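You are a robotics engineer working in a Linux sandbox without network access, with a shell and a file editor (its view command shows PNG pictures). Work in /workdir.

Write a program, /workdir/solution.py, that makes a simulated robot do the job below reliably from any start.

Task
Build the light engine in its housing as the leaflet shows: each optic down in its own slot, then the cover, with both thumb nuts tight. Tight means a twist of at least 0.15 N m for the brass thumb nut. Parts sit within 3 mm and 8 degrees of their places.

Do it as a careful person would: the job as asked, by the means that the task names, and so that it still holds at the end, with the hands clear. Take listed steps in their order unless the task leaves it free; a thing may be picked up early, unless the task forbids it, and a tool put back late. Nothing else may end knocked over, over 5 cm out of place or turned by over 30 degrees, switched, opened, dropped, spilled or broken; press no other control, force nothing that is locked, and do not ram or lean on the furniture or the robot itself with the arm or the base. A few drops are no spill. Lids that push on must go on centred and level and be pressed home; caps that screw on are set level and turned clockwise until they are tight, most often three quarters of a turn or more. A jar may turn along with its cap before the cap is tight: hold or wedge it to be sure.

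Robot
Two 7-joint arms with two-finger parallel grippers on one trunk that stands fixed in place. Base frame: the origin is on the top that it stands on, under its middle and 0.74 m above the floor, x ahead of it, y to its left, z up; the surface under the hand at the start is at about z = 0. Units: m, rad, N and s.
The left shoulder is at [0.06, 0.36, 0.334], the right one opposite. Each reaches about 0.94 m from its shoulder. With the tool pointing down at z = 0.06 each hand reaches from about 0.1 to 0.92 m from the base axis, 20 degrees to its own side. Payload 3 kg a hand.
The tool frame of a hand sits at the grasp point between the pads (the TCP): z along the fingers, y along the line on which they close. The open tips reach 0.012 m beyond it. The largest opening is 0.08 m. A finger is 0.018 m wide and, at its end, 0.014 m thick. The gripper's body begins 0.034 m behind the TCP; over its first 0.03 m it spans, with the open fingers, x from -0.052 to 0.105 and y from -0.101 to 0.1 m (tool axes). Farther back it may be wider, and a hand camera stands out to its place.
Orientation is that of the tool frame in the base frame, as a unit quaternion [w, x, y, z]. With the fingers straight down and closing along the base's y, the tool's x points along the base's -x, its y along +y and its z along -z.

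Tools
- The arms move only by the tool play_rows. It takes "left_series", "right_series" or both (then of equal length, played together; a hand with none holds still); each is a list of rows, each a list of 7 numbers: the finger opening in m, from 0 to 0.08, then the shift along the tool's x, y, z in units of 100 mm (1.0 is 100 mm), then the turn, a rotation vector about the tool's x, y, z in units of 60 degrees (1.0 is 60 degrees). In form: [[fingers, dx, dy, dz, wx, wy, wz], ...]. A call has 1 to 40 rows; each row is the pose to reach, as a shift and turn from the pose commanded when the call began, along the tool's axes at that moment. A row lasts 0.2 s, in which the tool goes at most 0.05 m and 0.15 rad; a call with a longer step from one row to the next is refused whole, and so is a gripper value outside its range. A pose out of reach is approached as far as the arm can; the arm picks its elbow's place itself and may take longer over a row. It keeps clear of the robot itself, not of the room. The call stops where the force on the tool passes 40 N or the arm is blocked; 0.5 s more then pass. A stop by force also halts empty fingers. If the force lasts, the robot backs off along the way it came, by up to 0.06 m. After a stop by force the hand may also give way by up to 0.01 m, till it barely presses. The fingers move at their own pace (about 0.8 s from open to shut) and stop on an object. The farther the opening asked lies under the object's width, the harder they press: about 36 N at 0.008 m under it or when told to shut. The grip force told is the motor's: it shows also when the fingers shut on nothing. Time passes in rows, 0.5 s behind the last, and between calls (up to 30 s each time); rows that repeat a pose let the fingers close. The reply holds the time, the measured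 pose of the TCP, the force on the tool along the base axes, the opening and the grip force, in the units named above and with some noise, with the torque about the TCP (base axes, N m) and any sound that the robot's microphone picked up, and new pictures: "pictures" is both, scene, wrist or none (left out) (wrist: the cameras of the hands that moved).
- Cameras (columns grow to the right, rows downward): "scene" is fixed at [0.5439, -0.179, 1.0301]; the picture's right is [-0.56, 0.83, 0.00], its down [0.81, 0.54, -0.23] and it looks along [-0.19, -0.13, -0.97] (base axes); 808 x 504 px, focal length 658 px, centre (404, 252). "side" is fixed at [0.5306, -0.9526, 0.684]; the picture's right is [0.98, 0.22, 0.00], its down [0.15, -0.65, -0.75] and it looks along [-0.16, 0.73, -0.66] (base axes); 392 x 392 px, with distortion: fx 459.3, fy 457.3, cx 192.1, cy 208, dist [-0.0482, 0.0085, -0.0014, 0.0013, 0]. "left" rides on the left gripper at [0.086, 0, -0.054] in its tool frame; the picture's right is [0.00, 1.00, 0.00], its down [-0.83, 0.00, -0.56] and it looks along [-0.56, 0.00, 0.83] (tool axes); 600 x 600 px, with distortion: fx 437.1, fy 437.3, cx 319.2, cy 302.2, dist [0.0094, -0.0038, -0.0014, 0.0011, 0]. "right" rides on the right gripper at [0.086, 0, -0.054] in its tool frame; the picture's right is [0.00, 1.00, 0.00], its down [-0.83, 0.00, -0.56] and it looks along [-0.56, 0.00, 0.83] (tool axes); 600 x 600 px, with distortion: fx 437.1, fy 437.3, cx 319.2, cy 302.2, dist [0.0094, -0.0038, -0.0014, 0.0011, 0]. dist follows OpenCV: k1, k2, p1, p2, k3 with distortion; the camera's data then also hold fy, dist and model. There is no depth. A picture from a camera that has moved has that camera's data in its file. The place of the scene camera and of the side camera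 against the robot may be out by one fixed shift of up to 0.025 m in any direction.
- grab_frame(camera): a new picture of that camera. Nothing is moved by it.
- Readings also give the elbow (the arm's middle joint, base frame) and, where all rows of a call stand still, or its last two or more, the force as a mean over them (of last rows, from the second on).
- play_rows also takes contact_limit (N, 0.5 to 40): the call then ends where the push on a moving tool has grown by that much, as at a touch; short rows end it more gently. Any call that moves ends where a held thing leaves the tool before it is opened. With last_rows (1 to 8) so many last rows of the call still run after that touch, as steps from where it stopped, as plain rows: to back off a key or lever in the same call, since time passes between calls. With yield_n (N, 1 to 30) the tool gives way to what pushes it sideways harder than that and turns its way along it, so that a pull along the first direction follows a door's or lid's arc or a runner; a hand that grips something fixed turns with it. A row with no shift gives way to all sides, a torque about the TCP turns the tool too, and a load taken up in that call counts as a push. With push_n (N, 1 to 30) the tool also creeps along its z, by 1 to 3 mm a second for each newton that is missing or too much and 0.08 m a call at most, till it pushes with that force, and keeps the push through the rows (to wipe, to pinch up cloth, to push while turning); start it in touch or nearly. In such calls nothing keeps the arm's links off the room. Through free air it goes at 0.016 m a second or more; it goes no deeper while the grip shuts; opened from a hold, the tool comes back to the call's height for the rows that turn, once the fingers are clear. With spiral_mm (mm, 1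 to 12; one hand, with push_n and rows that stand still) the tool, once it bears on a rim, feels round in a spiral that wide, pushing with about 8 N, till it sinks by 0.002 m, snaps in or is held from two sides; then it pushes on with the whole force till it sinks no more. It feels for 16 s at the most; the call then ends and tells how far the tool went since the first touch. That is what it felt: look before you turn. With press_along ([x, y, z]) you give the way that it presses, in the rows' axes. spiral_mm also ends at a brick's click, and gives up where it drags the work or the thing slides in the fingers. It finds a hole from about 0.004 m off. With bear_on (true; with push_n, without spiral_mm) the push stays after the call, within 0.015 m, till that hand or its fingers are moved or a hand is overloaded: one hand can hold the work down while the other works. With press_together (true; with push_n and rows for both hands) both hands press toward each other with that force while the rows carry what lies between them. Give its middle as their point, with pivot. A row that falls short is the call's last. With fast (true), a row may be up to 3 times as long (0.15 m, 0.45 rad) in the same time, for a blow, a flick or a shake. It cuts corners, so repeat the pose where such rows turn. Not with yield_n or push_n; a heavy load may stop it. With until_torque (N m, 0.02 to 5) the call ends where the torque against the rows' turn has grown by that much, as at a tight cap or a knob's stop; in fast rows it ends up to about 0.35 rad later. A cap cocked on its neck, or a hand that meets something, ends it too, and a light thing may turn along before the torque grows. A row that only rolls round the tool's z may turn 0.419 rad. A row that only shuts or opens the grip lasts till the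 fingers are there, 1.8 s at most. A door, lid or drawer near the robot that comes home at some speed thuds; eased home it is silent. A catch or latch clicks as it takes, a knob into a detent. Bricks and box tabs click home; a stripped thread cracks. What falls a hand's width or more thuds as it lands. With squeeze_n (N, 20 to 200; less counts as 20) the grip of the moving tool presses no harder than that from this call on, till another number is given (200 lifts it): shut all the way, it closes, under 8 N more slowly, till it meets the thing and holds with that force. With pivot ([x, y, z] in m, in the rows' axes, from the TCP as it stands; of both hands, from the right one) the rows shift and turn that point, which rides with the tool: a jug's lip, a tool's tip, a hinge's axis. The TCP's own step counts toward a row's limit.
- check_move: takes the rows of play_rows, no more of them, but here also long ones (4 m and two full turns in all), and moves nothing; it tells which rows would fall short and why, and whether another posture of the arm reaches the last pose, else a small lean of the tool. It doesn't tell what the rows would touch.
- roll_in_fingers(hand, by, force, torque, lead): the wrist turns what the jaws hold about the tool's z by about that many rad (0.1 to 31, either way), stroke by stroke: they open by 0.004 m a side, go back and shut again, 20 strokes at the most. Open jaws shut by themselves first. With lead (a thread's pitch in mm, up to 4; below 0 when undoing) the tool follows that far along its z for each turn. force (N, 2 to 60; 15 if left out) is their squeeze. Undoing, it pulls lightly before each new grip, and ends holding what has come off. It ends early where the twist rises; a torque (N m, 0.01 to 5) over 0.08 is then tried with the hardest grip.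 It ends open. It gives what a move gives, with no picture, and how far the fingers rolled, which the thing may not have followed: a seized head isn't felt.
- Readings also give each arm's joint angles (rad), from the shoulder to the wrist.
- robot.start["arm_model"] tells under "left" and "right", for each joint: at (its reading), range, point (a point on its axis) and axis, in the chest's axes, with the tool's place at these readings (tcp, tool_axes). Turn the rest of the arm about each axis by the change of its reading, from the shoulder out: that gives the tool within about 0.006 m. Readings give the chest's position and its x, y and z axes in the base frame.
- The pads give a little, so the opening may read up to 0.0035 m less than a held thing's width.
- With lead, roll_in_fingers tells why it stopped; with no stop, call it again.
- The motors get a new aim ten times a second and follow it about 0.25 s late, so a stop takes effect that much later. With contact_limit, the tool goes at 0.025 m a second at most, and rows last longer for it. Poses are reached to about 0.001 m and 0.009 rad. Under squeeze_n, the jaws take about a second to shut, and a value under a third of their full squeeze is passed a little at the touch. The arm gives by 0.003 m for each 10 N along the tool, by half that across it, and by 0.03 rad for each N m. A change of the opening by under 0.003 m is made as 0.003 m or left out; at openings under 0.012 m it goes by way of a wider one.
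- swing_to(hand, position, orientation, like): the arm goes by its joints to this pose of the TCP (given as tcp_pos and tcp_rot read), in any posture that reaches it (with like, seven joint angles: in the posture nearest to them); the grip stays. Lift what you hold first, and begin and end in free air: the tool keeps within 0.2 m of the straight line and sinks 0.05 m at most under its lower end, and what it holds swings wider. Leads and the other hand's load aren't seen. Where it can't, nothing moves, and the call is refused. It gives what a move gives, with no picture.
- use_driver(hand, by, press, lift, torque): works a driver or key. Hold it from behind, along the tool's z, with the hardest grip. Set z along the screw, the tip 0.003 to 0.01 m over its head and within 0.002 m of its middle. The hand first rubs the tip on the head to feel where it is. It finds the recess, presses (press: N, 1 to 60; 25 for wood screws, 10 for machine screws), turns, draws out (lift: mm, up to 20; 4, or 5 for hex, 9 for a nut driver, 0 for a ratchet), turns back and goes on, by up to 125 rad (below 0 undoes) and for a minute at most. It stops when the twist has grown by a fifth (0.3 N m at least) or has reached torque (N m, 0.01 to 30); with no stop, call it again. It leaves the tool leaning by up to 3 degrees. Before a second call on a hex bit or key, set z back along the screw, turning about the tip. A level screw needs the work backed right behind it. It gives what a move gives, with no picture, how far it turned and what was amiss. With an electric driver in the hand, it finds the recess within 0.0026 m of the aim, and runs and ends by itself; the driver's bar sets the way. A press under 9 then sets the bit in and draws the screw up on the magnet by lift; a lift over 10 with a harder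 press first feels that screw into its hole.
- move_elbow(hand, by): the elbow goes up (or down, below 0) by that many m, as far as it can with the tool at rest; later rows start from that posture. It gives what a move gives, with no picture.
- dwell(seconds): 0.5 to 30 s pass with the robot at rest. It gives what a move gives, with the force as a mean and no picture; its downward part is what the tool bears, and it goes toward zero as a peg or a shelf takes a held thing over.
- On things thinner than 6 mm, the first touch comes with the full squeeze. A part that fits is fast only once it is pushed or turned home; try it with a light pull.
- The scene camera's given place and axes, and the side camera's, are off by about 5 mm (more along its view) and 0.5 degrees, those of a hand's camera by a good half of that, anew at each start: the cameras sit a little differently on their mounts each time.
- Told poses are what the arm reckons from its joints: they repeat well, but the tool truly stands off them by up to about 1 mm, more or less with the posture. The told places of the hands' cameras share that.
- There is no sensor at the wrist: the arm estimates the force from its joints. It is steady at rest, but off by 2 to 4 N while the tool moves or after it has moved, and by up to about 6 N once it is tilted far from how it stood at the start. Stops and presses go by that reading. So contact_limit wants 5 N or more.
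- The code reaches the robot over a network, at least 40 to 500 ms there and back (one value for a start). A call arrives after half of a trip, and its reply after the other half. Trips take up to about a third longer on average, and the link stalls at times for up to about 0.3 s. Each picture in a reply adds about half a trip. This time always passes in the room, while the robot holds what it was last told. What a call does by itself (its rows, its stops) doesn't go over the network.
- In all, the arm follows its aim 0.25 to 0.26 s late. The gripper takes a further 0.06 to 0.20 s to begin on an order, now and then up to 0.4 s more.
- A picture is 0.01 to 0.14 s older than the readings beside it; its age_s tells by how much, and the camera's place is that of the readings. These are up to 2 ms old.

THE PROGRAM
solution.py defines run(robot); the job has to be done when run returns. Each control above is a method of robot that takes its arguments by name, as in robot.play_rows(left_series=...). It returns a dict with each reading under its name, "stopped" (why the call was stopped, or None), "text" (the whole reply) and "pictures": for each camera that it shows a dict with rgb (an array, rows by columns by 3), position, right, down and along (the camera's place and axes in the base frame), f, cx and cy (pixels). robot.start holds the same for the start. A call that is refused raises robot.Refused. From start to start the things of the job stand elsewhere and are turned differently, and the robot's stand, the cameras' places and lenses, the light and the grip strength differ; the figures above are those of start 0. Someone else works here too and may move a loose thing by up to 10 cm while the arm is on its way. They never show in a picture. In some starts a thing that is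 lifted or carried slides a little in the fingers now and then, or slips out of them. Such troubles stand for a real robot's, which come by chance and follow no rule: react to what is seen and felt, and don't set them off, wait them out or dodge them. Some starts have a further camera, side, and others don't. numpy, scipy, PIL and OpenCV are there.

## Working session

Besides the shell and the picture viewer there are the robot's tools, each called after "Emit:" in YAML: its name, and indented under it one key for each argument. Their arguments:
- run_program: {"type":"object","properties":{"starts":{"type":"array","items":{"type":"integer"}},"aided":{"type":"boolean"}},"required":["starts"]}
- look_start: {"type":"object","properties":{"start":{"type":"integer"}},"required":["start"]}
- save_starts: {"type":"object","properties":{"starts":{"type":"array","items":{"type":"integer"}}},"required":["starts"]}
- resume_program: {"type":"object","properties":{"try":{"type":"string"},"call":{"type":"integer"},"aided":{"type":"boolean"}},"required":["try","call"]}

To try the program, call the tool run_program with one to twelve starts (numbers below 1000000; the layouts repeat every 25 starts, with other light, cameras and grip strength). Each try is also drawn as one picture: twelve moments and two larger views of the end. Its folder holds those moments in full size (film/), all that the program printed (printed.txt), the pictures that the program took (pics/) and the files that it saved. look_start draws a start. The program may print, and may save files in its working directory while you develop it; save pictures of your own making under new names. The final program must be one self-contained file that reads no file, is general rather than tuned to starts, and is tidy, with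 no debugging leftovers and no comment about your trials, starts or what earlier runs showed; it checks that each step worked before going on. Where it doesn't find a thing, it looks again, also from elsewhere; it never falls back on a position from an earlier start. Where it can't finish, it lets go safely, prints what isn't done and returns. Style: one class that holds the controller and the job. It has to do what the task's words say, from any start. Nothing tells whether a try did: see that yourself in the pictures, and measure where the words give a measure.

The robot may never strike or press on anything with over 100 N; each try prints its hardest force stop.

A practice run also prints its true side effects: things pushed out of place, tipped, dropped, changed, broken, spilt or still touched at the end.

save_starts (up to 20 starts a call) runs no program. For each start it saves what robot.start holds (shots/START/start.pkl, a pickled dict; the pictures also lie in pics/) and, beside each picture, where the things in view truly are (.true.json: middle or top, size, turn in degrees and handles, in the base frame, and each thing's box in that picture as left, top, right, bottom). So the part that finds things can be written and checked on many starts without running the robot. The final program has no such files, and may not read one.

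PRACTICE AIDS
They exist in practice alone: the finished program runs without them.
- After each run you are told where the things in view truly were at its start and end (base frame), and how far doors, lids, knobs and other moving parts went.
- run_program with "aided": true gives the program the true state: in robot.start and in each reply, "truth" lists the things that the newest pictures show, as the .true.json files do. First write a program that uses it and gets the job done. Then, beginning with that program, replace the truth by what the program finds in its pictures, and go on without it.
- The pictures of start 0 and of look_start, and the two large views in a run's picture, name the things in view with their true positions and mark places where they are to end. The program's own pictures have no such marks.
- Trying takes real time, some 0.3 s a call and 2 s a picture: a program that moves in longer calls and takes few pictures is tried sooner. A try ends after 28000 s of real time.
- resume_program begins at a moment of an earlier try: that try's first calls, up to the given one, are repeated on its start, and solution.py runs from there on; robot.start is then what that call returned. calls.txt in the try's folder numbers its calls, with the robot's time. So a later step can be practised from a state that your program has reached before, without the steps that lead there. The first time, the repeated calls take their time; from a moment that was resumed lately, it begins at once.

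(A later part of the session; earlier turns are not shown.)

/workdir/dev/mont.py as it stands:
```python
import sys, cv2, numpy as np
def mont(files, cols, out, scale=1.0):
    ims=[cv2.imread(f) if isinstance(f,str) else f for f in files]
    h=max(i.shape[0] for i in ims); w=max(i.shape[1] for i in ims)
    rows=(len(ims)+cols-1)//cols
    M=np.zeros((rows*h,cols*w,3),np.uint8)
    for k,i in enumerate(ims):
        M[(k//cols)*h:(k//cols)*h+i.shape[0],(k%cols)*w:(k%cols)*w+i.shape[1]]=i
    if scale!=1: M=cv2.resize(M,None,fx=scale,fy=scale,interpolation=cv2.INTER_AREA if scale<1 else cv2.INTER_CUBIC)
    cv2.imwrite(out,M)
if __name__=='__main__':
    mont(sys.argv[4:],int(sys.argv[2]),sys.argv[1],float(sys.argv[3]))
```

View /workdir/view/m1.png

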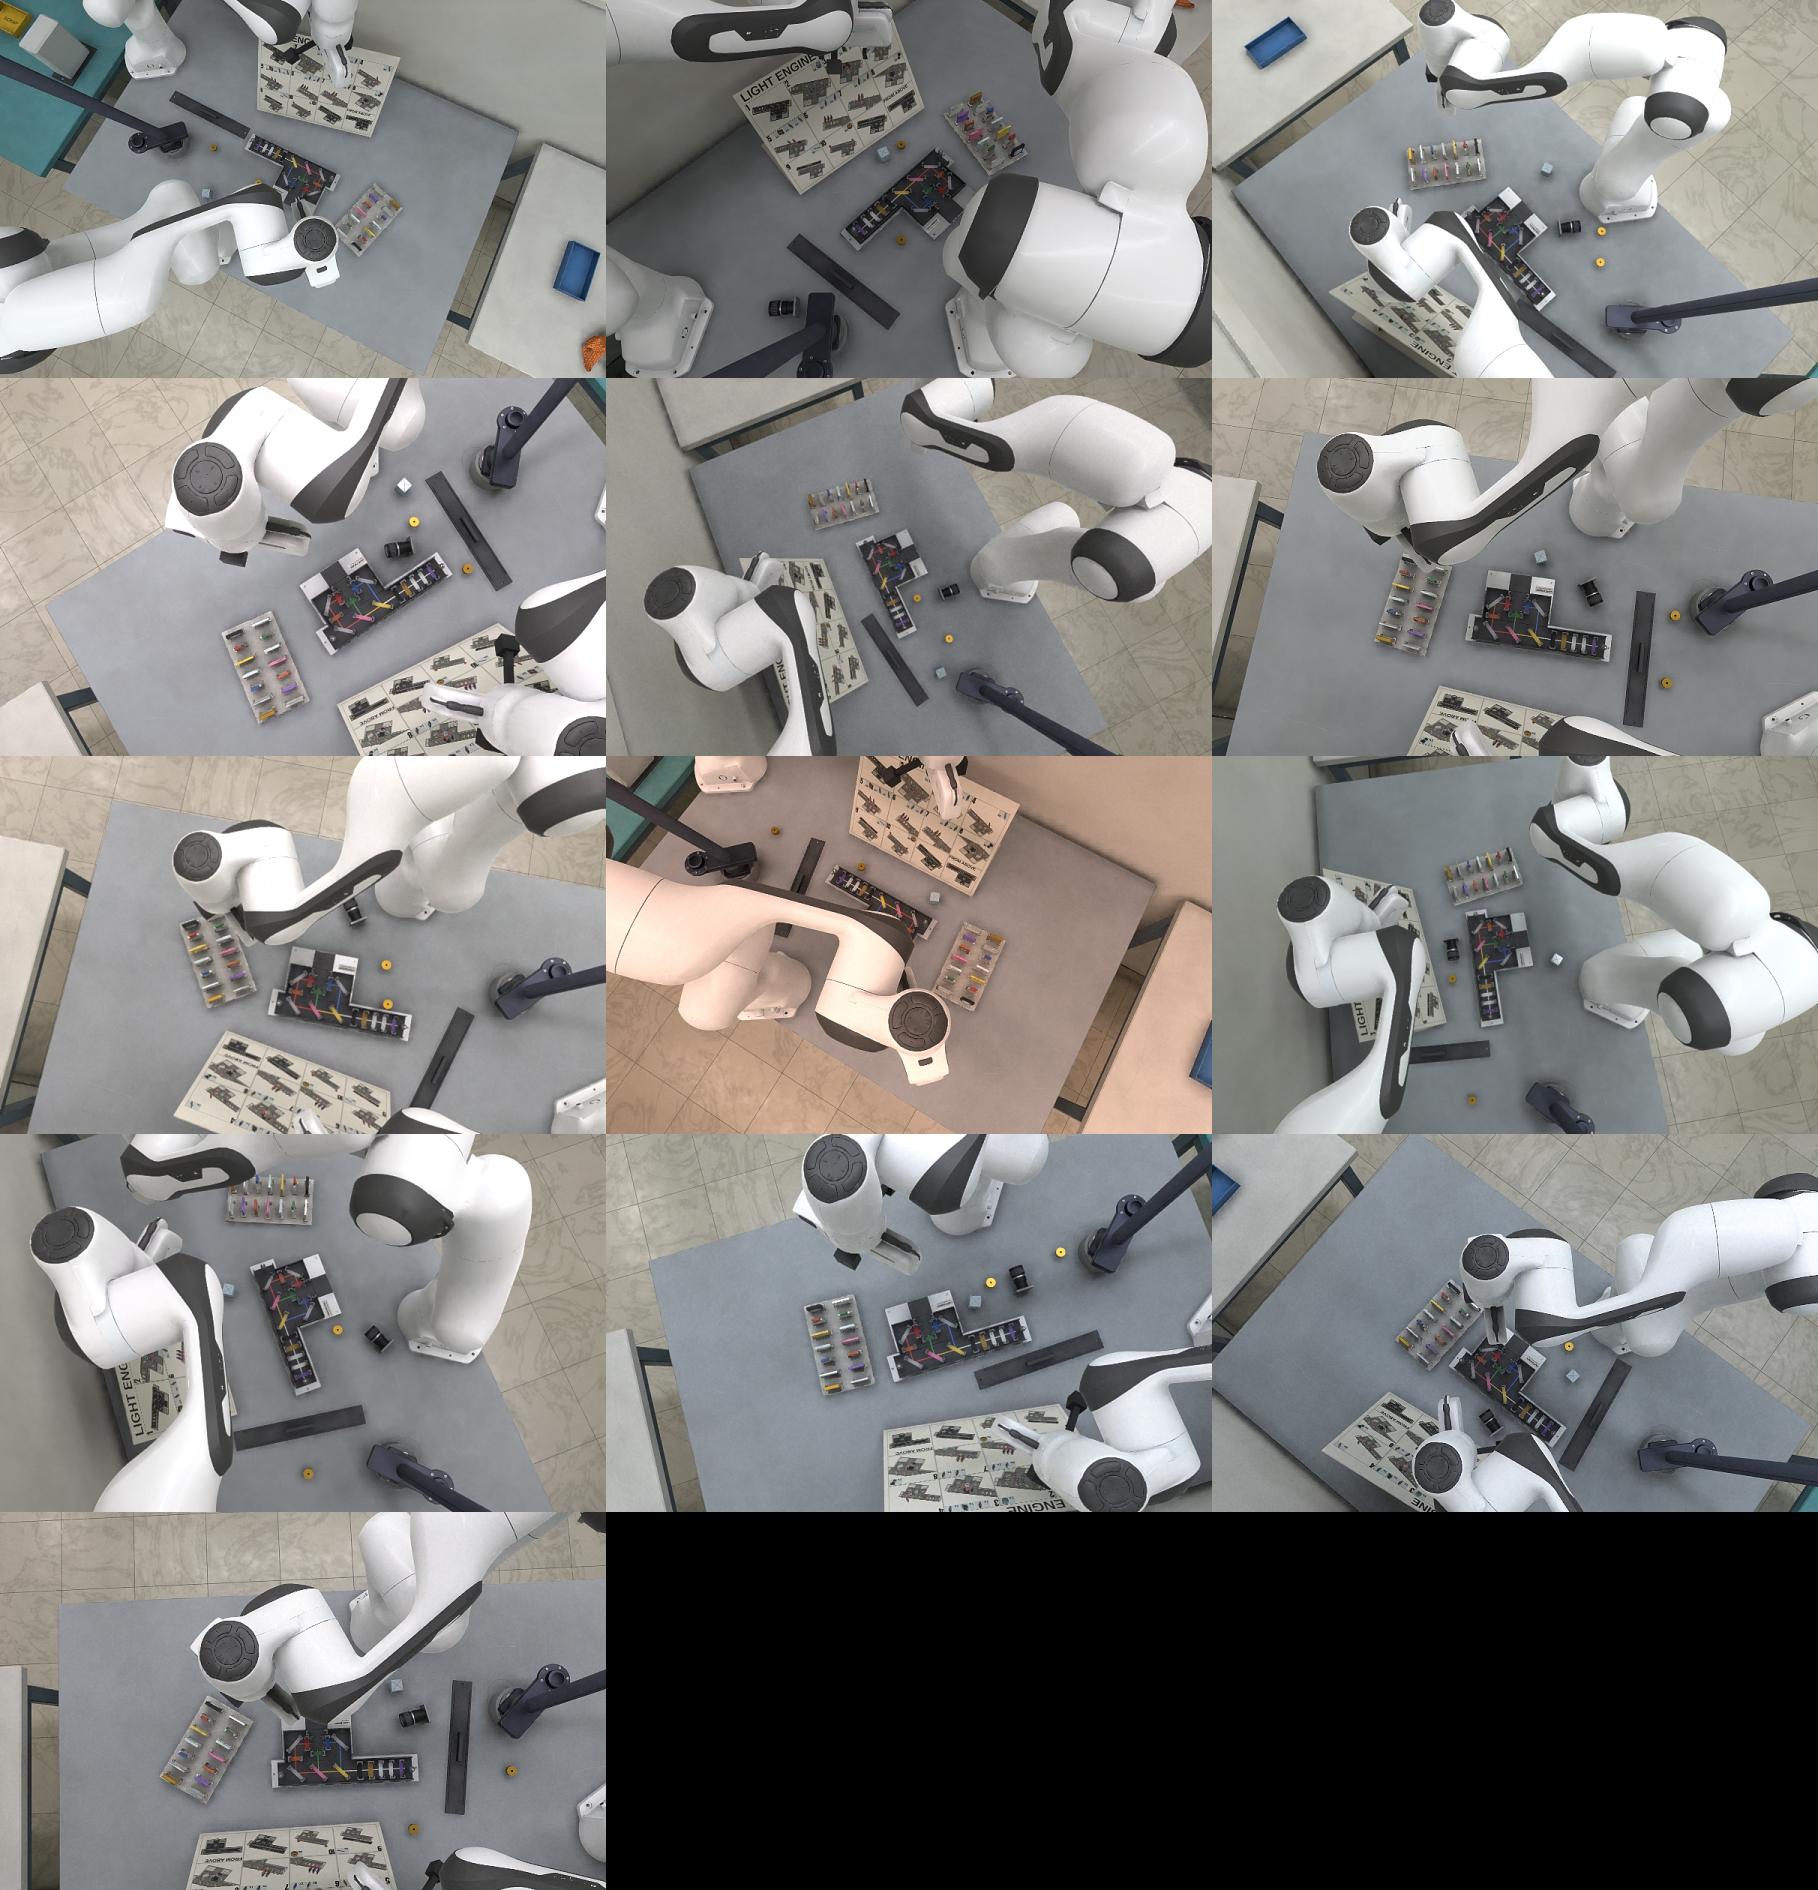

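```bash
cd /workdir; cat > dev/cam.py <<'E'
import numpy as np, cv2, json, pickle
class Cam:
    def __init__(s,p):
        s.p=np.array(p['position'],float)
        R=np.array([p['right'],p['down'],p['along']],float)
        u,_,v=np.linalg.svd(R); s.R=u@v
        s.K=np.array([[p['f'],0,p['cx']],[0,p.get('fy',p['f']),p['cy']],[0,0,1.]])
        s.d=np.array(p.get('dist',[0]*5),float)
        s.rgb=p.get('rgb')
    def proj(s,P):
        P=np.asarray(P,float); q=(P-s.p)@s.R.T
        x=q[...,0]/q[...,2]; y=q[...,1]/q[...,2]; r=x*x+y*y; k1,k2,p1,p2,k3=s.d
        a=1+k1*r+k2*r*r+k3*r**3
        return np.stack([s.K[0,0]*(x*a+2*p1*x*y+p2*(r+2*x*x))+s.K[0,2], s.K[1,1]*(y*a+p1*(r+2*y*y)+2*p2*x*y)+s.K[1,2]],-1)
    def ray(s,uv):
        uv=np.asarray(uv,float).reshape(-1,1,2)
        n=cv2.undistortPoints(uv,s.K,s.d).reshape(-1,2)
        return np.c_[n,np.ones(len(n))]@s.R
    def plane(s,uv,z=0):
        d=s.ray(uv); return s.p+d*((z-s.p[2])/d[:,2])[:,None]
def load(png):
    p=json.load(open(png[:-4]+'.json')); p['rgb']=cv2.imread(png)[...,::-1].copy(); return Cam(p)
def tri(obs):
    A=np.zeros((3,3));b=np.zeros(3)
    for c,uv in obs:
        d=c.ray(uv)[0]; d/=np.linalg.norm(d); M=np.eye(3)-np.outer(d,d); A+=M; b+=M@c.p
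    P=np.linalg.solve(A,b)
    return P,[np.round(c.proj(P)-uv,1) for c,uv in obs]
E
cd dev; python3 - <<'E'
from cam import *
np.set_printoptions(precision=4,suppress=True)
sc,sd,l,r=[load(f'../shots/0/pics/000_{n}.png') for n in ('scene','side','left','right')]
print(sc.plane([[300,458],[548,206],[522,178],[625,298],[340,350],[552,310],[337,240],[438,224],[665,190]]))
print(l.plane([[113,240]]), sd.plane([[236,152],[362,241]]))
print(tri([(l,(188,596)),(sd,(391,80))]))
E
cat ../shots/0/pics/000_right.true.json | head -c 600
```

```text
[[ 0.6914 -0.2676  0.    ]
 [ 0.146  -0.1619  0.    ]
 [ 0.1284 -0.2225  0.    ]
 [ 0.2089  0.0176  0.    ]
 [ 0.5267 -0.3102  0.    ]
 [ 0.2896 -0.0686  0.    ]
 [ 0.385  -0.4156  0.    ]
 [ 0.2717 -0.2947  0.    ]
 [ 0.0153 -0.0162  0.    ]]
[[ 0.6854 -0.2581  0.    ]] [[ 0.4241  0.0432  0.    ]
 [ 0.7301 -0.2226  0.    ]]
(array([ 0.7111, -0.1152,  0.3012]), [array([ 3.1, 24.3]), array([-3.1,  4.2])])
{"time_s": 0.0, "things": [{"name": "ultraviolet filter", "centre": [0.593, -0.366, 0.027], "size": [0.036, 0.005, 0.038], "yaw": -55.0, "tilt": 0, "foot_top_z": [0.008, 0.046], "box": [368, 291, 402, 326]}, {"name": "lens array", "centre": [0.514, -0.421, 0.027], "size": [0.036, 0.006, 0.038], "yaw": -55.0, "tilt": 0, "foot_top_z": [0.008, 0.046], "box": [320, 227, 353, 262]}, {"name": "lens array", "centre": [0.578, -0.457, 0.027], "size": [0.036, 0.006, 0.038], "yaw": -55.0, "tilt": 0, "foot_top_z": [0.008, 0.046], "box": [286, 280, 317, 315]}, {"name": "polarising converter", "centre": [0.
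```

```bash
cd /workdir; cat > dev/base.py <<'E'
import numpy as np, pickle, cv2
from scipy.spatial.transform import Rotation as Rot
np.set_printoptions(precision=4,suppress=True,linewidth=160)
def down(head,tilt=0):
    return Rot.from_euler('z',head,degrees=True).as_matrix()@np.diag([-1.,1,-1])@Rot.from_euler('y',tilt,degrees=True).as_matrix()
class X:
    def __init__(s,robot):
        s.r=robot; s.s=robot.start; s.cmd={h:s.pose(h) for h in('left','right')}; s.g={h:s.s[h+'_finger_gap'] for h in('left','right')}
    def pose(s,h):
        q=s.s[h+'_tcp_rot']; return np.array(s.s[h+'_tcp_pos']),Rot.from_quat(q[1:]+q[:1]).as_matrix()
    def move(s,h,p,R=None,g=None,step=.045,hold=0,quiet=False,**k):
        p0,R0=s.cmd[h]; p=np.array(p,float); R=R0 if R is None else R
        if g is not None: s.g[h]=g
        n=max(1,int(np.ceil(max(np.linalg.norm(p-p0)/step,np.linalg.norm(Rot.from_matrix(R0.T@R).as_rotvec())/.14))))
        while n>0:
            m=min(n,40-hold); p0,R0=s.cmd[h]
            d=R0.T@(p-p0); w=Rot.from_matrix(R0.T@R).as_rotvec()
            rows=[[s.g[h],*(d*10*i/n),*(w/(np.pi/3)*i/n)] for i in range(1,m+1)]
            rows+=[rows[-1]]*hold
            s.s=s.r.play_rows(**{h+'_series':[[float(v) for v in r] for r in rows]},**k)
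            if s.s['stopped']:
                print('STOP',s.s['stopped']); s.cmd[h]=s.pose(h); break
            s.cmd[h]=(p0+R0@d*m/n,R0@Rot.from_rotvec(w*m/n).as_matrix()); n-=m
        a,B=s.pose(h)
        if not quiet: print(h,'at',a,'err',(a-p)*1e3,Rot.from_matrix(B@R.T).as_rotvec()*1e3,'F',s.s[h+'_wrist_force'],'gap',s.s[h+'_finger_gap'],s.s[h+'_grasp_force'],s.s[h+'_joint angles'])
        return s.s
    def view(s,h,t,head,dist,tilt=0):
        R=down(head,tilt); c=np.array(t)-R@np.array([-.5622,0,.827])*dist
        s.move(h,c-R@np.array([.086,0,-.054]),R,hold=1)
        return s.r.grab_frame(camera=h)
E
cat dev/base.py > solution.py; cat >> solution.py <<'E'
def run(robot):
    x=X(robot)
    print([m for m in dir(robot) if not m.startswith('_')])
    r=x.move('left',[.4,.4,.42]); print(r['text']); print(r.keys())
    r=x.view('right',[.62,-.05,.12],41,.42,-10); print(r['text']); print(r.keys())
    robot.grab_frame(camera='scene')
    u=np.array([.66,-.75,0]); v=np.array([.75*.64,.66*.64,.77])
    c=np.array([.555,-.11,0])
    for b in (.26,.16,.06):
        for a in ((-.14,-.045,.05,.145) if b!=.16 else (.145,.05,-.045,-.14)):
            x.view('right',c+a*u+b*v,41,.22,-8)
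    x.move('right',[.4,-.25,.25],down(41))
    r=x.view('right',[.39,-.23,0],45,.32,34); print(r.get('truth'))
    r=x.view('right',[.42,-.3,0],45,.2,34); print(r.get('truth'))
    r=x.view('right',[.33,-.15,0],45,.2,34); print(r.get('truth'))
    r=x.view('right',[.24,-.04,0],55,.3,34); print(r.get('truth'))
E
```

```text
(no output)
```

Emit:
run_program:
  starts: [0]
  aided: true

```text
start 0: the program ran to its end; ended at 31 s after 37 calls; force stops 1, the hardest at 57 N; side effects: none; picture: runs/003_start0/film.png
truly, at the start (base frame, m): ultraviolet filter middle [0.593, -0.366, 0.027], turned -55.0 degrees; lens array middle [0.514, -0.421, 0.027], turned -55.0 degrees; lens array middle [0.578, -0.457, 0.027], turned -55.0 degrees; polarising converter middle [0.657, -0.402, 0.027], turned -55.0 degrees; condenser middle [0.499, -0.512, 0.027], turned -55.0 degrees; yellow colour splitter middle [0.552, -0.475, 0.027], turned -55.0 degrees; pink colour splitter middle [0.54, -0.403, 0.027], turned -55.0 degrees; fold mirror middle [0.462, -0.458, 0.027], turned -55.0 degrees; fold mirror middle [0.631, -0.42, 0.027], turned -55.0 degrees; fold mirror middle [0.619, -0.348, 0.027], turned -55.0 degrees; relay lens middle [0.567, -0.384, 0.027], turned -55.0 degrees; blue picture panel middle [0.604, -0.438, 0.034], turned -55.0 degrees; green picture panel middle [0.488, -0.439, 0.034], turned -55.0 degrees; red picture panel middle [0.526, -0.493, 0.034], turned -55.0 degrees; cross prism middle [0.212, -0.432, 0.017], turned -13.0 degrees; flanged objective middle [0.327, -0.057, 0.02], turned 4.0 degrees
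truly, at the end (base frame, m): ultraviolet filter middle [0.593, -0.366, 0.027], turned -55.0 degrees; lens array middle [0.514, -0.421, 0.027], turned -55.0 degrees; lens array middle [0.578, -0.457, 0.027], turned -55.0 degrees; polarising converter middle [0.657, -0.402, 0.027], turned -55.0 degrees; condenser middle [0.499, -0.512, 0.027], turned -55.0 degrees; yellow colour splitter middle [0.552, -0.475, 0.027], turned -55.0 degrees; pink colour splitter middle [0.54, -0.403, 0.027], turned -55.0 degrees; fold mirror middle [0.462, -0.458, 0.027], turned -55.0 degrees; fold mirror middle [0.631, -0.42, 0.027], turned -55.0 degrees; fold mirror middle [0.619, -0.348, 0.027], turned -55.0 degrees; relay lens middle [0.567, -0.384, 0.027], turned -55.0 degrees; blue picture panel middle [0.604, -0.438, 0.034], turned -55.0 degrees; green picture panel middle [0.488, -0.439, 0.034], turned -55.0 degrees; red picture panel middle [0.526, -0.493, 0.034], turned -55.0 degrees; cross prism middle [0.212, -0.432, 0.017], turned -13.0 degrees; flanged objective middle [0.327, -0.057, 0.02], turned 4.0 degrees
.6494  0.4248  0.6609] [ 0.7944 -5.116   1.2135] F [0.9, -0.4, 1.2] gap 0.08 0.1 [0.283, 0.152, 0.761, 2.238, -0.045, 1.384, 0.134]
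[{'name': 'ultraviolet filter', 'centre': [0.593, -0.366, 0.027], 'size': [0.036, 0.005, 0.038], 'yaw': -55.0, 'tilt': 0, 'foot_top_z': [0.008, 0.046]}, {'name': 'lens array', 'centre': [0.514, -0.421, 0.027], 'size': [0.036, 0.006, 0.038], 'yaw': -55.0, 'tilt': 0, 'foot_top_z': [0.008, 0.046]}, {'name': 'lens array', 'centre': [0.578, -0.457, 0.027], 'size': [0.036, 0.006, 0.038], 'yaw': -55.0, 'tilt': 0, 'foot_top_z': [0.008, 0.046]}, {'name': 'polarising converter', 'centre': [0.657, -0.402, 0.027], 'size': [0.036, 0.008, 0.038], 'yaw': -55.0, 'tilt': 0, 'foot_top_z': [0.008, 0.046]}, {'name': 'condenser', 'centre': [0.499, -0.512, 0.027], 'size': [0.036, 0.008, 0.038], 'yaw': -55.0, 'tilt': 0, 'foot_top_z': [0.008, 0.046]}, {'name': 'yellow colour splitter', 'centre': [0.552, -0.475, 0.027], 'size': [0.042, 0.005, 0.038], 'yaw': -55.0, 'tilt': 0, 'foot_top_z': [0.008, 0.046]}, {'name': 'pink colour splitter', 'centre': [0.54, -0.403, 0.027], 'size': [0.042, 0.005, 0.038], 'yaw': -55.0, 'tilt': 0, 'foot_top_z': [0.008, 0.046]}, {'name': 'fold mirror', 'centre': [0.462, -0.458, 0.027], 'size': [0.042, 0.005, 0.038], 'yaw': -55.0, 'tilt': 0, 'foot_top_z': [0.008, 0.046]}, {'name': 'fold mirror', 'centre': [0.631, -0.42, 0.027], 'size': [0.042, 0.005, 0.038], 'yaw': -55.0, 'tilt': 0, 'foot_top_z': [0.008, 0.046]}, {'name': 'fold mirror', 'centre': [0.619, -0.348, 0.027], 'size': [0.042, 0.005, 0.038], 'yaw': -55.0, 'tilt': 0, 'foot_top_z': [0.008, 0.046]}, {'name': 'relay lens', 'centre': [0.567, -0.384, 0.027], 'size': [0.028, 0.006, 0.038], 'yaw': -55.0, 'tilt': 0, 'foot_top_z': [0.008, 0.046]}, {'name': 'blue picture panel', 'centre': [0.604, -0.438, 0.034], 'size': [0.028, 0.006, 0.051], 'yaw': -55.0, 'tilt': 0, 'foot_top_z': [0.008, 0.059]}, {'name': 'green picture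 panel', 'centre': [0.488, -0.439, 0.034], 'size': [0.028, 0.006, 0.051], 'yaw': -55.0, 'tilt': 0, 'foot_top_z': [0.008, 0.059]}, {'name': 'red picture panel', 'centre': [0.526, -0.493, 0.034], 'size': [0.028, 0.006, 0.051], 'yaw': -55.0, 'tilt': 0, 'foot_top_z': [0.008, 0.059]}, {'name': 'cross prism', 'centre': [0.212, -0.432, 0.017], 'size': [0.026, 0.026, 0.034], 'yaw': -13.0, 'tilt': 0, 'foot_top_z': [0.0, 0.034]}, {'name': 'flanged objective', 'centre': [0.327, -0.057, 0.02], 'size': [0.044, 0.061, 0.04], 'yaw': 4.0, 'tilt': 0, 'foot_top_z': [0.0, 0.04]}]
```

```bash
cd /workdir; ls runs/003_start0 runs/003_start0/pics; cut -c1-330 runs/003_start0/printed.txt | grep -v "^\[{"; cut -c1-150 runs/003_start0/calls.txt | tail -12
```

```text
runs/003_start0:
calls.txt
film
film.png
pics
printed.txt
solution.py

runs/003_start0/pics:
000_left.json
000_left.png
000_right.json
000_right.png
000_scene.json
000_scene.png
000_side.json
000_side.png
003_right.json
003_right.png
004_scene.json
004_scene.png
006_right.json
006_right.png
008_right.json
008_right.png
010_right.json
010_right.png
013_right.json
013_right.png
015_right.json
015_right.png
017_right.json
017_right.png
019_right.json
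019_right.png
022_right.json
022_right.png
024_right.json
024_right.png
026_right.json
026_right.png
028_right.json
028_right.png
031_right.json
031_right.png
034_right.json
034_right.png
037_right.json
037_right.png
039_right.json
039_right.png
041_right.json
041_right.png
['Refused', 'start']
STOP stopped in row 11 (left hand): the force on the tool passed its limit at 57 N (the readings are from after the stop); the commanded pose is now the measured one
left at [0.442  0.2883 0.3967] err [  42.  -111.7  -23.3] [-5.9999 -3.9999 -9.9999] F [-1.8, -4.8, 0.3] gap 0.08 0.1 [0.482, -0.555, -0.253, 2.429, -0.134, 1.25, 0.297]
time: 2.7
left_tcp_pos: [0.442, 0.2883, 0.3967]
left_tcp_rot: [0.002, 0.005, 1.0, -0.003]
left_wrist_force: [-1.8, -4.8, 0.3]
left_ft_torque: [0.42, -0.21, -0.02]
left_finger_gap: 0.08
left_grasp_force: 0.1
left_joint angles: [0.482, -0.555, -0.253, 2.429, -0.134, 1.25, 0.297]
left_elbow: [-0.0179, 0.424, 0.645]
right_tcp_pos: [0.4006, -0.4373, 0.3714]
right_tcp_rot: [0.001, 0.0, 1.0, -0.001]
right_wrist_force: [0.9, -1.2, 0.1]
right_ft_torque: [-0.03, 0.1, 0.14]
right_finger_gap: 0.08
right_grasp_force: 0.0
right_joint angles: [-0.18, -0.658, -0.037, 2.583, -0.026, 1.215, -0.199]
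right_elbow: [-0.0659, -0.3401, 0.634]
left joints allow a turn about the tool's z of: [4.887, -2.967]
chest position: [-0.0, 0.0001, 0.3339]
chest axes: [[1.0, 0.0002, 0.0], [-0.0002, 1.0, 0.0], [0.0, 0.0, 1.0]]
stops so far: 1, the hardest at 57 N
stopped in row 11 (left hand): the force on the tool passed its limit at 57 N (the readings are from after the stop); the commanded pose is now the measured one
dict_keys(['stopped', 'text', 'time', 'left_tcp_pos', 'left_tcp_rot', 'left_wrist_force', 'left_ft_torque', 'left_finger_gap', 'left_grasp_force', 'left_joint angles', 'left_elbow', 'right_tcp_pos', 'right_tcp_rot', 'right_wrist_force', 'right_ft_torque', 'right_finger_gap', 'right_grasp_force', 'right_joint angles', 'right_elbo
right at [ 0.4699 -0.1801  0.3826] err [-0.0779  0.3122 -0.2147] [ 0.6985  1.7806 -4.0038] F [0.2, -1.3, -0.4] gap 0.08 0.1 [0.209, -0.436, 0.168, 2.424, 0.157, 0.99, -0.421]
taken
dict_keys(['stopped', 'text', 'taken', 'truth', 'pictures'])
right at [0.5457 0.0689 0.3215] err [-0.0981  0.24   -0.1503] [-0.5509  4.8652 -0.8988] F [-0.4, -0.6, 0.5] gap 0.08 0.1 [0.356, 0.257, 0.398, 1.82, -0.12, 0.951, 0.086]
right at [ 0.6084 -0.0025  0.3219] err [-0.0981  0.09    0.2497] [ 2.147   3.7453 -2.6859] F [-0.3, 0.3, 0.5] gap 0.08 0.1 [0.255, 0.274, 0.349, 1.791, -0.086, 0.958, -0.084]
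right at [ 0.6714 -0.0739  0.3217] err [ 0.2019 -0.06    0.0497] [ 2.147   3.7453 -2.6859] F [-0.6, -0.4, -0.2] gap 0.08 0.1 [0.164, 0.337, 0.3, 1.695, -0.068, 0.993, -0.237]
right at [ 0.7338 -0.1449  0.3212] err [-0.0981  0.19   -0.4503] [ 2.147   3.7453 -2.6859] F [0.2, -0.3, -0.3] gap 0.08 0.0 [0.084, 0.447, 0.258, 1.527, -0.061, 1.056, -0.374]
right at [ 0.6856 -0.1873  0.2442] err [-0.2981  0.03   -0.4503] [ 2.8455  1.8765 -2.7346] F [-0.5, -1.3, -0.4] gap 0.08 0.1 [0.023, 0.342, 0.253, 1.892, -0.028, 0.796, -0.438]
right at [ 0.6232 -0.1161  0.2445] err [ 0.0019 -0.02   -0.1503] [ 2.0156  3.6952 -0.8169] F [1.2, -1.5, 0.9] gap 0.08 0.1 [0.113, 0.241, 0.298, 2.04, -0.037, 0.74, -0.29]
right at [ 0.5605 -0.0446  0.2445] err [ 0.0019  0.23   -0.1503] [ 2.147   3.7453 -2.6859] F [-0.2, -0.9, -0.3] gap 0.08 0.1 [0.213, 0.18, 0.353, 2.129, -0.058, 0.709, -0.117]
right at [0.4975 0.0267 0.2451] err [-0.2981  0.28    0.4497] [ 2.147   3.7453 -2.6859] F [0.6, -2.0, -1.3] gap 0.08 0.1 [0.321, 0.162, 0.408, 2.157, -0.096, 0.7, 0.077]
right at [ 0.4495 -0.0159  0.1678] err [-0.2981 -0.08    0.1497] [ 2.8455  1.8765 -2.7346] F [0.3, -0.5, 0.6] gap 0.08 0.0 [0.314, 0.147, 0.396, 2.424, -0.119, 0.445, 0.094]
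right at [ 0.5122 -0.0868  0.1675] err [-0.2981  0.27   -0.1503] [ 2.0156  3.6952 -0.8169] F [-1.3, 0.6, 1.0] gap 0.08 0.0 [0.188, 0.166, 0.344, 2.393, -0.058, 0.457, -0.141]
right at [ 0.5751 -0.1581  0.167 ] err [-0.0981  0.22   -0.6503] [ 4.0156  4.4439 -2.5552] F [0.0, 1.2, 1.2] gap 0.08 0.1 [0.072, 0.227, 0.29, 2.302, -0.024, 0.494, -0.342]
right at [ 0.6375 -0.2293  0.167 ] err [-0.3981  0.27   -0.6503] [ 3.8835  4.3935 -0.6863] F [-0.4, 0.7, 0.1] gap 0.08 0.1 [-0.031, 0.321, 0.244, 2.154, -0.009, 0.559, -0.51]
right at [ 0.4    -0.2502  0.2499] err [ 0.  -0.2 -0.1] [ 0.7005 -1.8736 -2.4917] F [2.2, 0.1, 0.4] gap 0.08 0.0 [0.021, -0.496, 0.309, 2.777, 0.195, 0.848, -0.55]
right at [ 0.4185 -0.2009  0.2271] err [ 0.2593  0.8593 -0.0389] [ 0.2051 -2.5363 -1.7471] F [0.0, -1.2, 0.2] gap 0.08 0.1 [-0.021, 0.03, 0.518, 2.293, -0.173, 1.4, -0.201]
right at [ 0.4483 -0.271   0.1063] err [-0.249   0.451  -0.8398] [-0.402   1.9857  2.0713] F [-0.3, 0.8, 2.5] gap 0.08 0.1 [-0.077, 0.293, 0.398, 2.34, -0.4, 1.122, -0.166]
right at [ 0.3583 -0.1206  0.1077] err [-0.249   0.851   0.5602] [-2.1685  1.2538  2.6112] F [1.2, -0.8, 0.7] gap 0.08 0.0 [0.126, 0.305, 0.564, 2.351, -0.222, 1.141, 0.084]
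right at [ 0.2623 -0.0068  0.2078] err [-0.6494  0.4248  0.6609] [ 0.7944 -5.116   1.2135] F [0.9, -0.4, 1.2] gap 0.08 0.1 [0.283, 0.152, 0.761, 2.238, -0.045, 1.384, 0.134]
26 21.2 s grab_frame
27 22.6 s play_rows
28 22.7 s grab_frame
29 24.5 s play_rows
30 26.2 s play_rows
31 26.3 s grab_frame
32 27.8 s play_rows
33 27.9 s grab_frame
34 29.5 s play_rows
35 29.5 s grab_frame
36 31.1 s play_rows
37 31.1 s grab_frame
```

View /workdir/runs/003_start0/film.png

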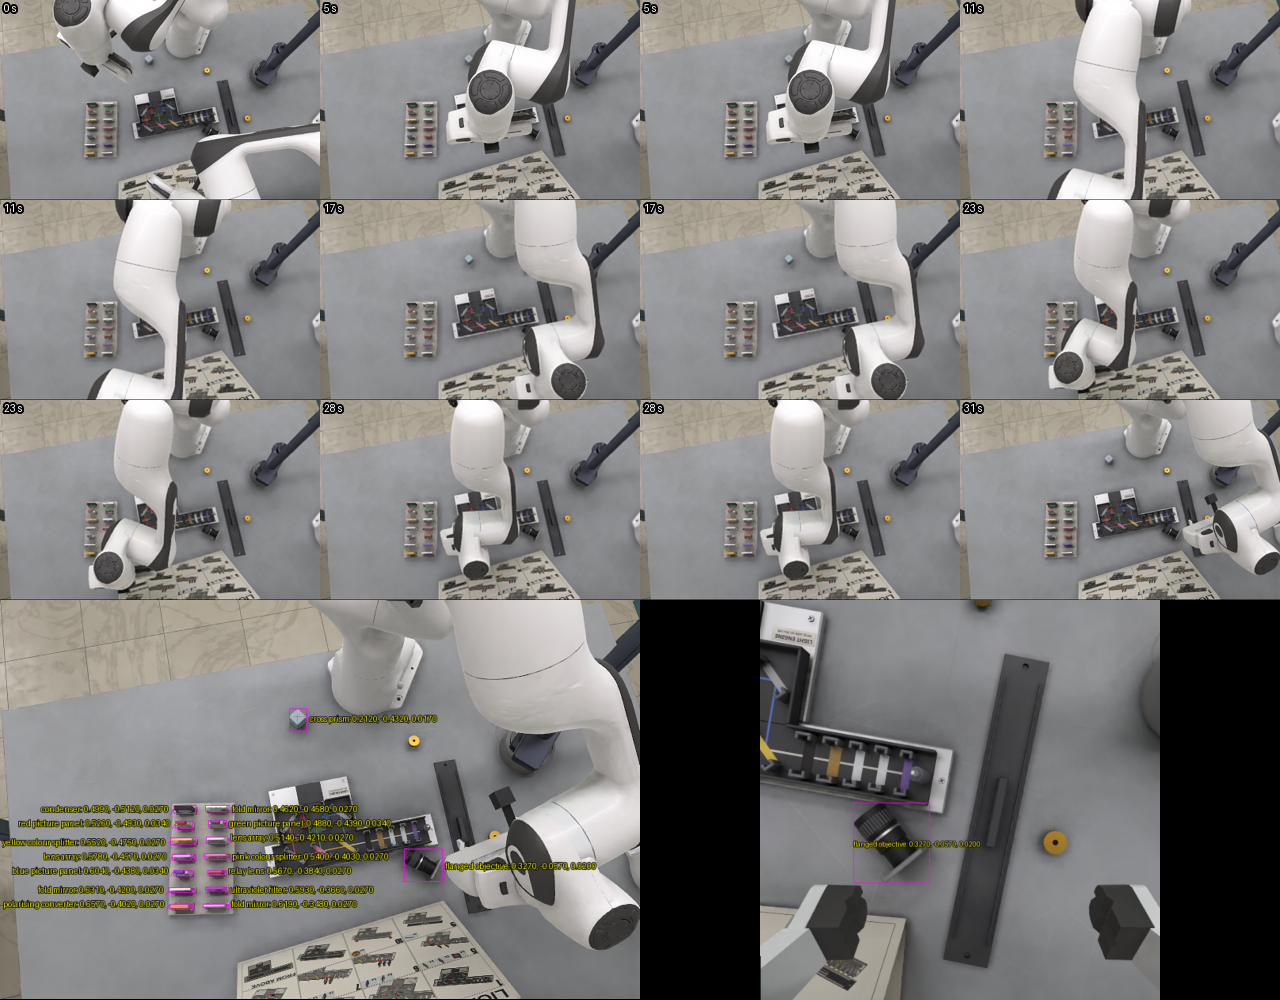

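```bash
cd /workdir; python3 - <<'E'
import sys; sys.path.insert(0,'dev')
from mont import *
d='runs/003_start0/pics/'
f=lambda n:cv2.imread(d+f'{n:03d}_right.png')[::-1,::-1]
mont([f(3)],1,'view/m1.png',2)
mont([f(22),f(19),f(17),f(15)],2,'view/m2.png',1.5)
E
```

```text
(no output)
```

View /workdir/view/m1.png

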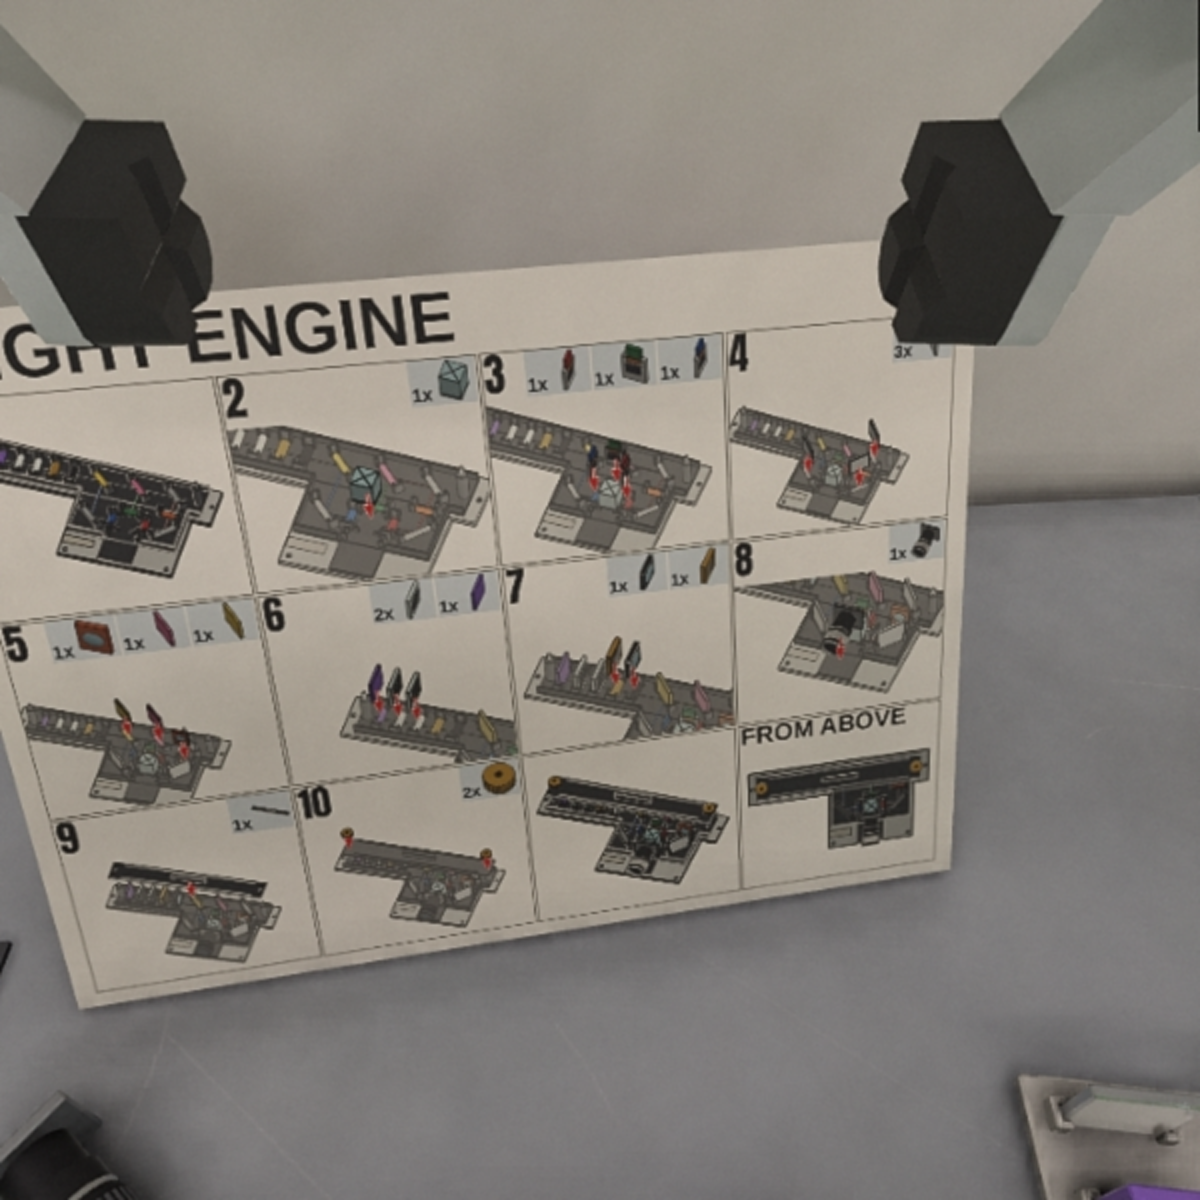

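View /workdir/view/m2.png

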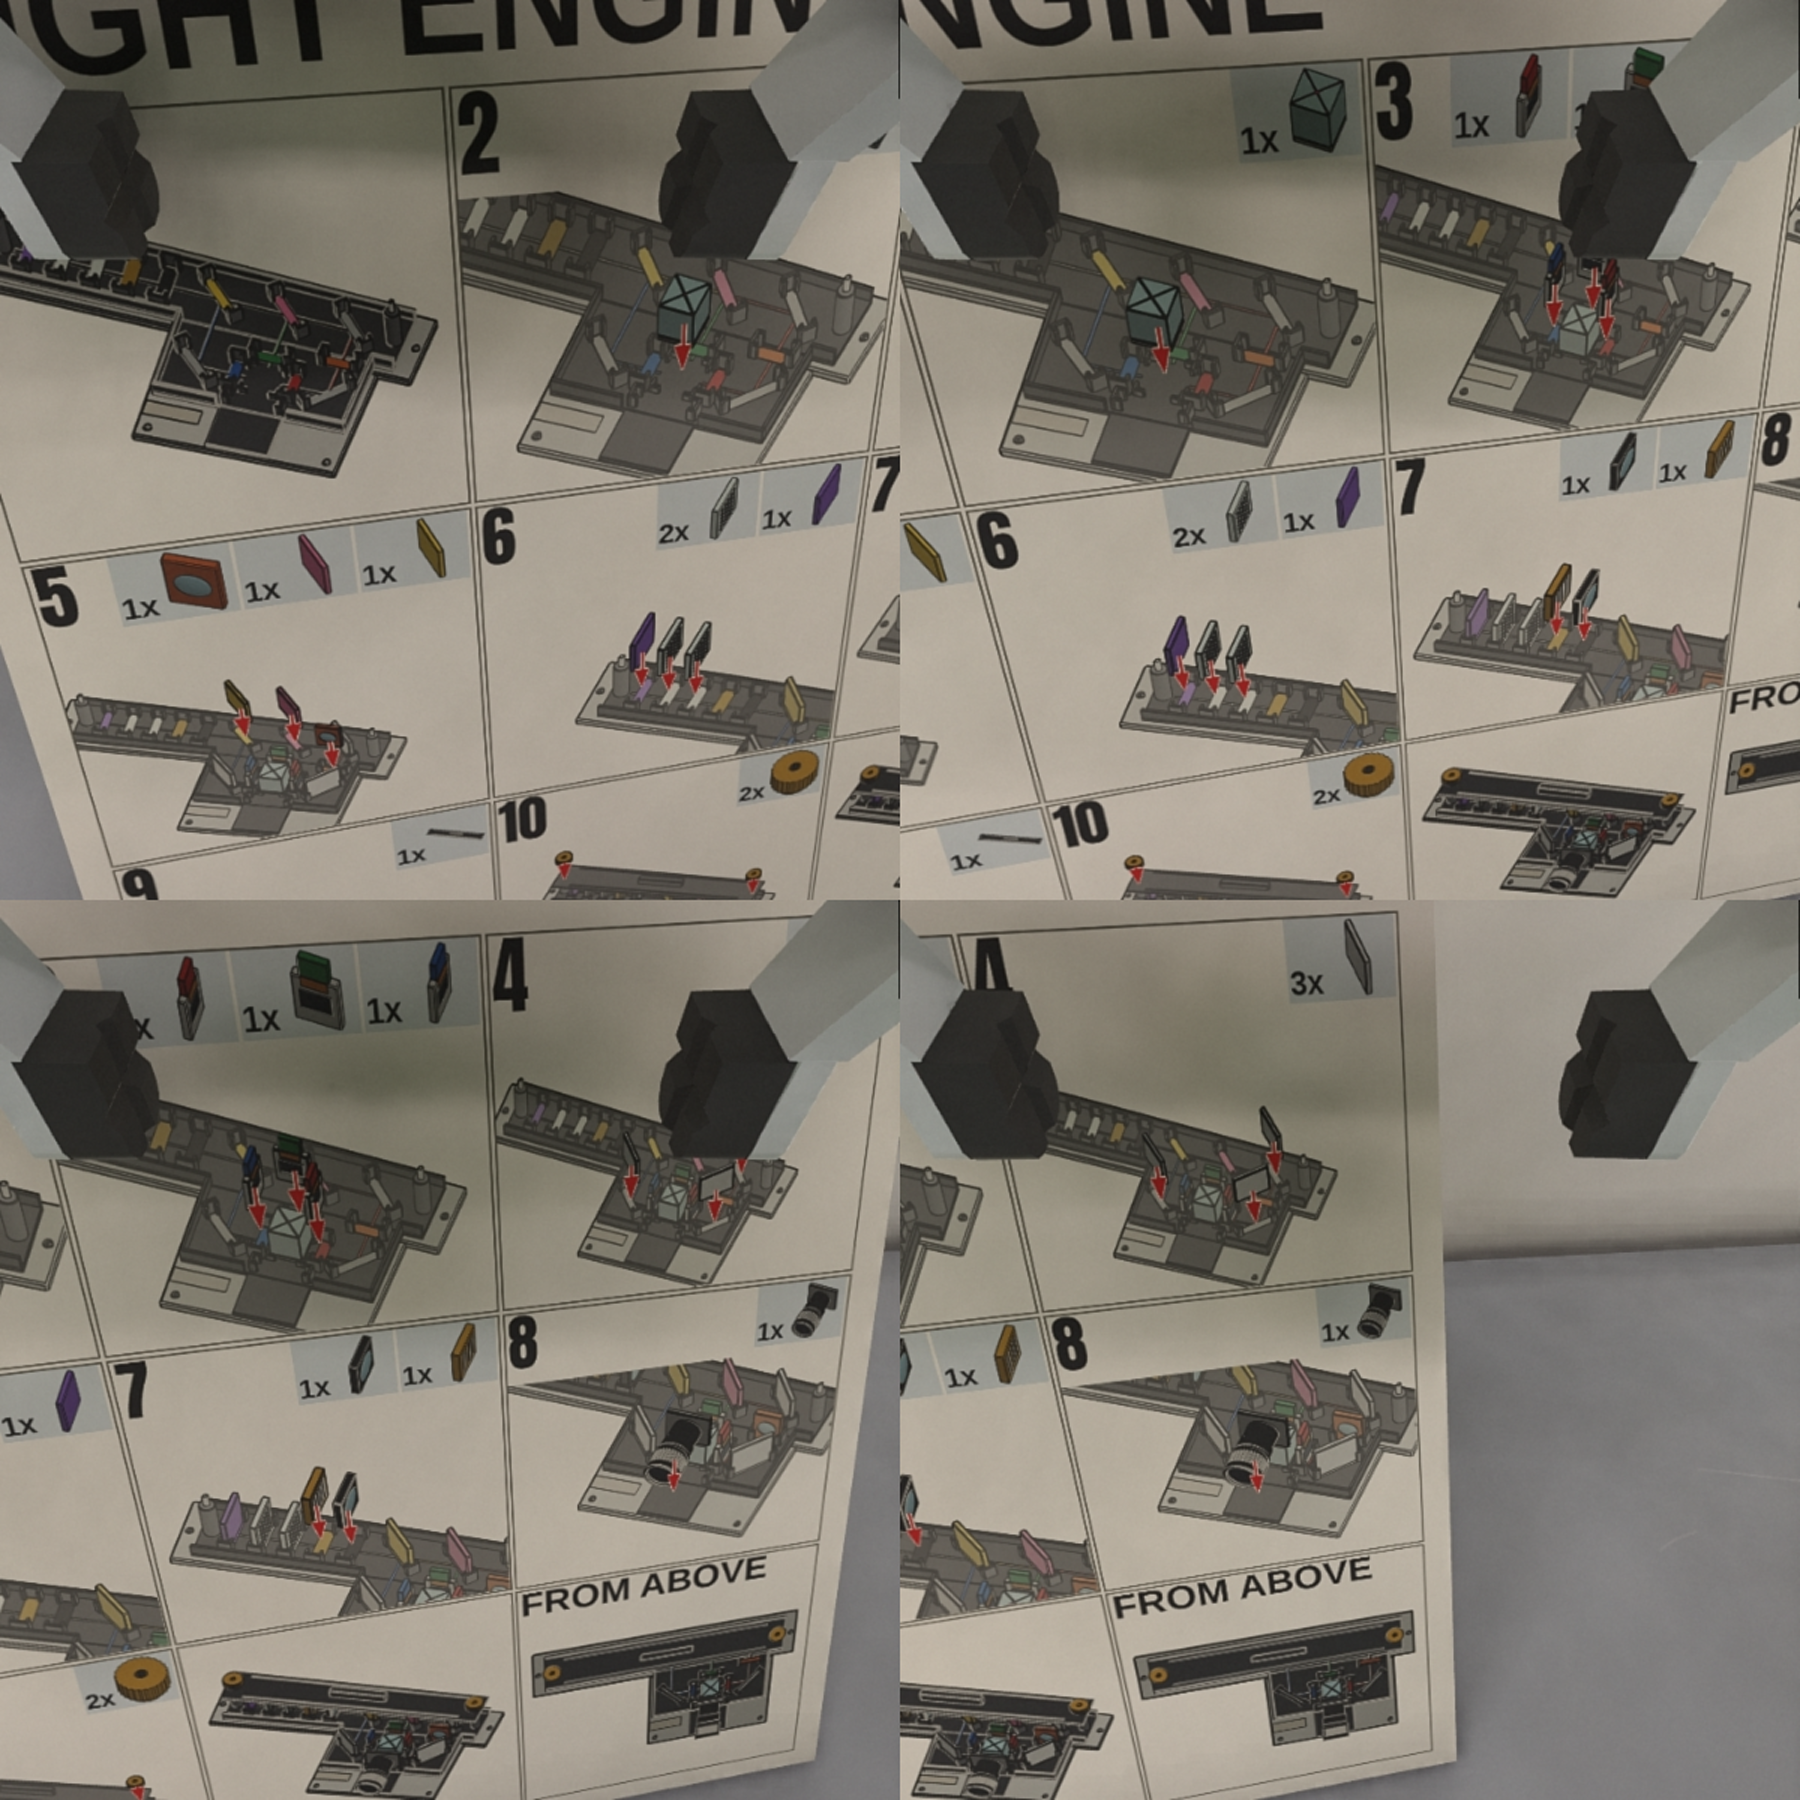

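```bash
cd /workdir; python3 - <<'E'
import sys; sys.path.insert(0,'dev')
from mont import *
from cam import *
d='runs/003_start0/pics/'
c=load(d+'003_right.png')
P=c.plane([[599-975/2,599-507/2],[599-1195/2,599-496/2]]); print(P)
t=P[1]-P[0]; t/=np.linalg.norm(t); n=np.array([-t[1],t[0],0]); print(n,P@n, n@[.42,.35,0])
print(c.plane([[599-80/2,599-1008/2],[599-948/2,599-868/2]]))
f=lambda n:cv2.imread(d+f'{n:03d}_right.png')[::-1,::-1]
mont([f(39),f(37)],2,'view/m2.png',1.6)
E
```

```text
[[ 9.76563562e-01 -1.49151543e-01  5.55111512e-17]
 [ 1.09628783e+00 -2.68706417e-01  0.00000000e+00]]
[0.70660603 0.70760717 0.        ] [0.584505 0.584505] 0.5444370451305988
[[ 0.36390452  0.0197322   0.        ]
 [ 0.689482   -0.25379207  0.        ]]
```

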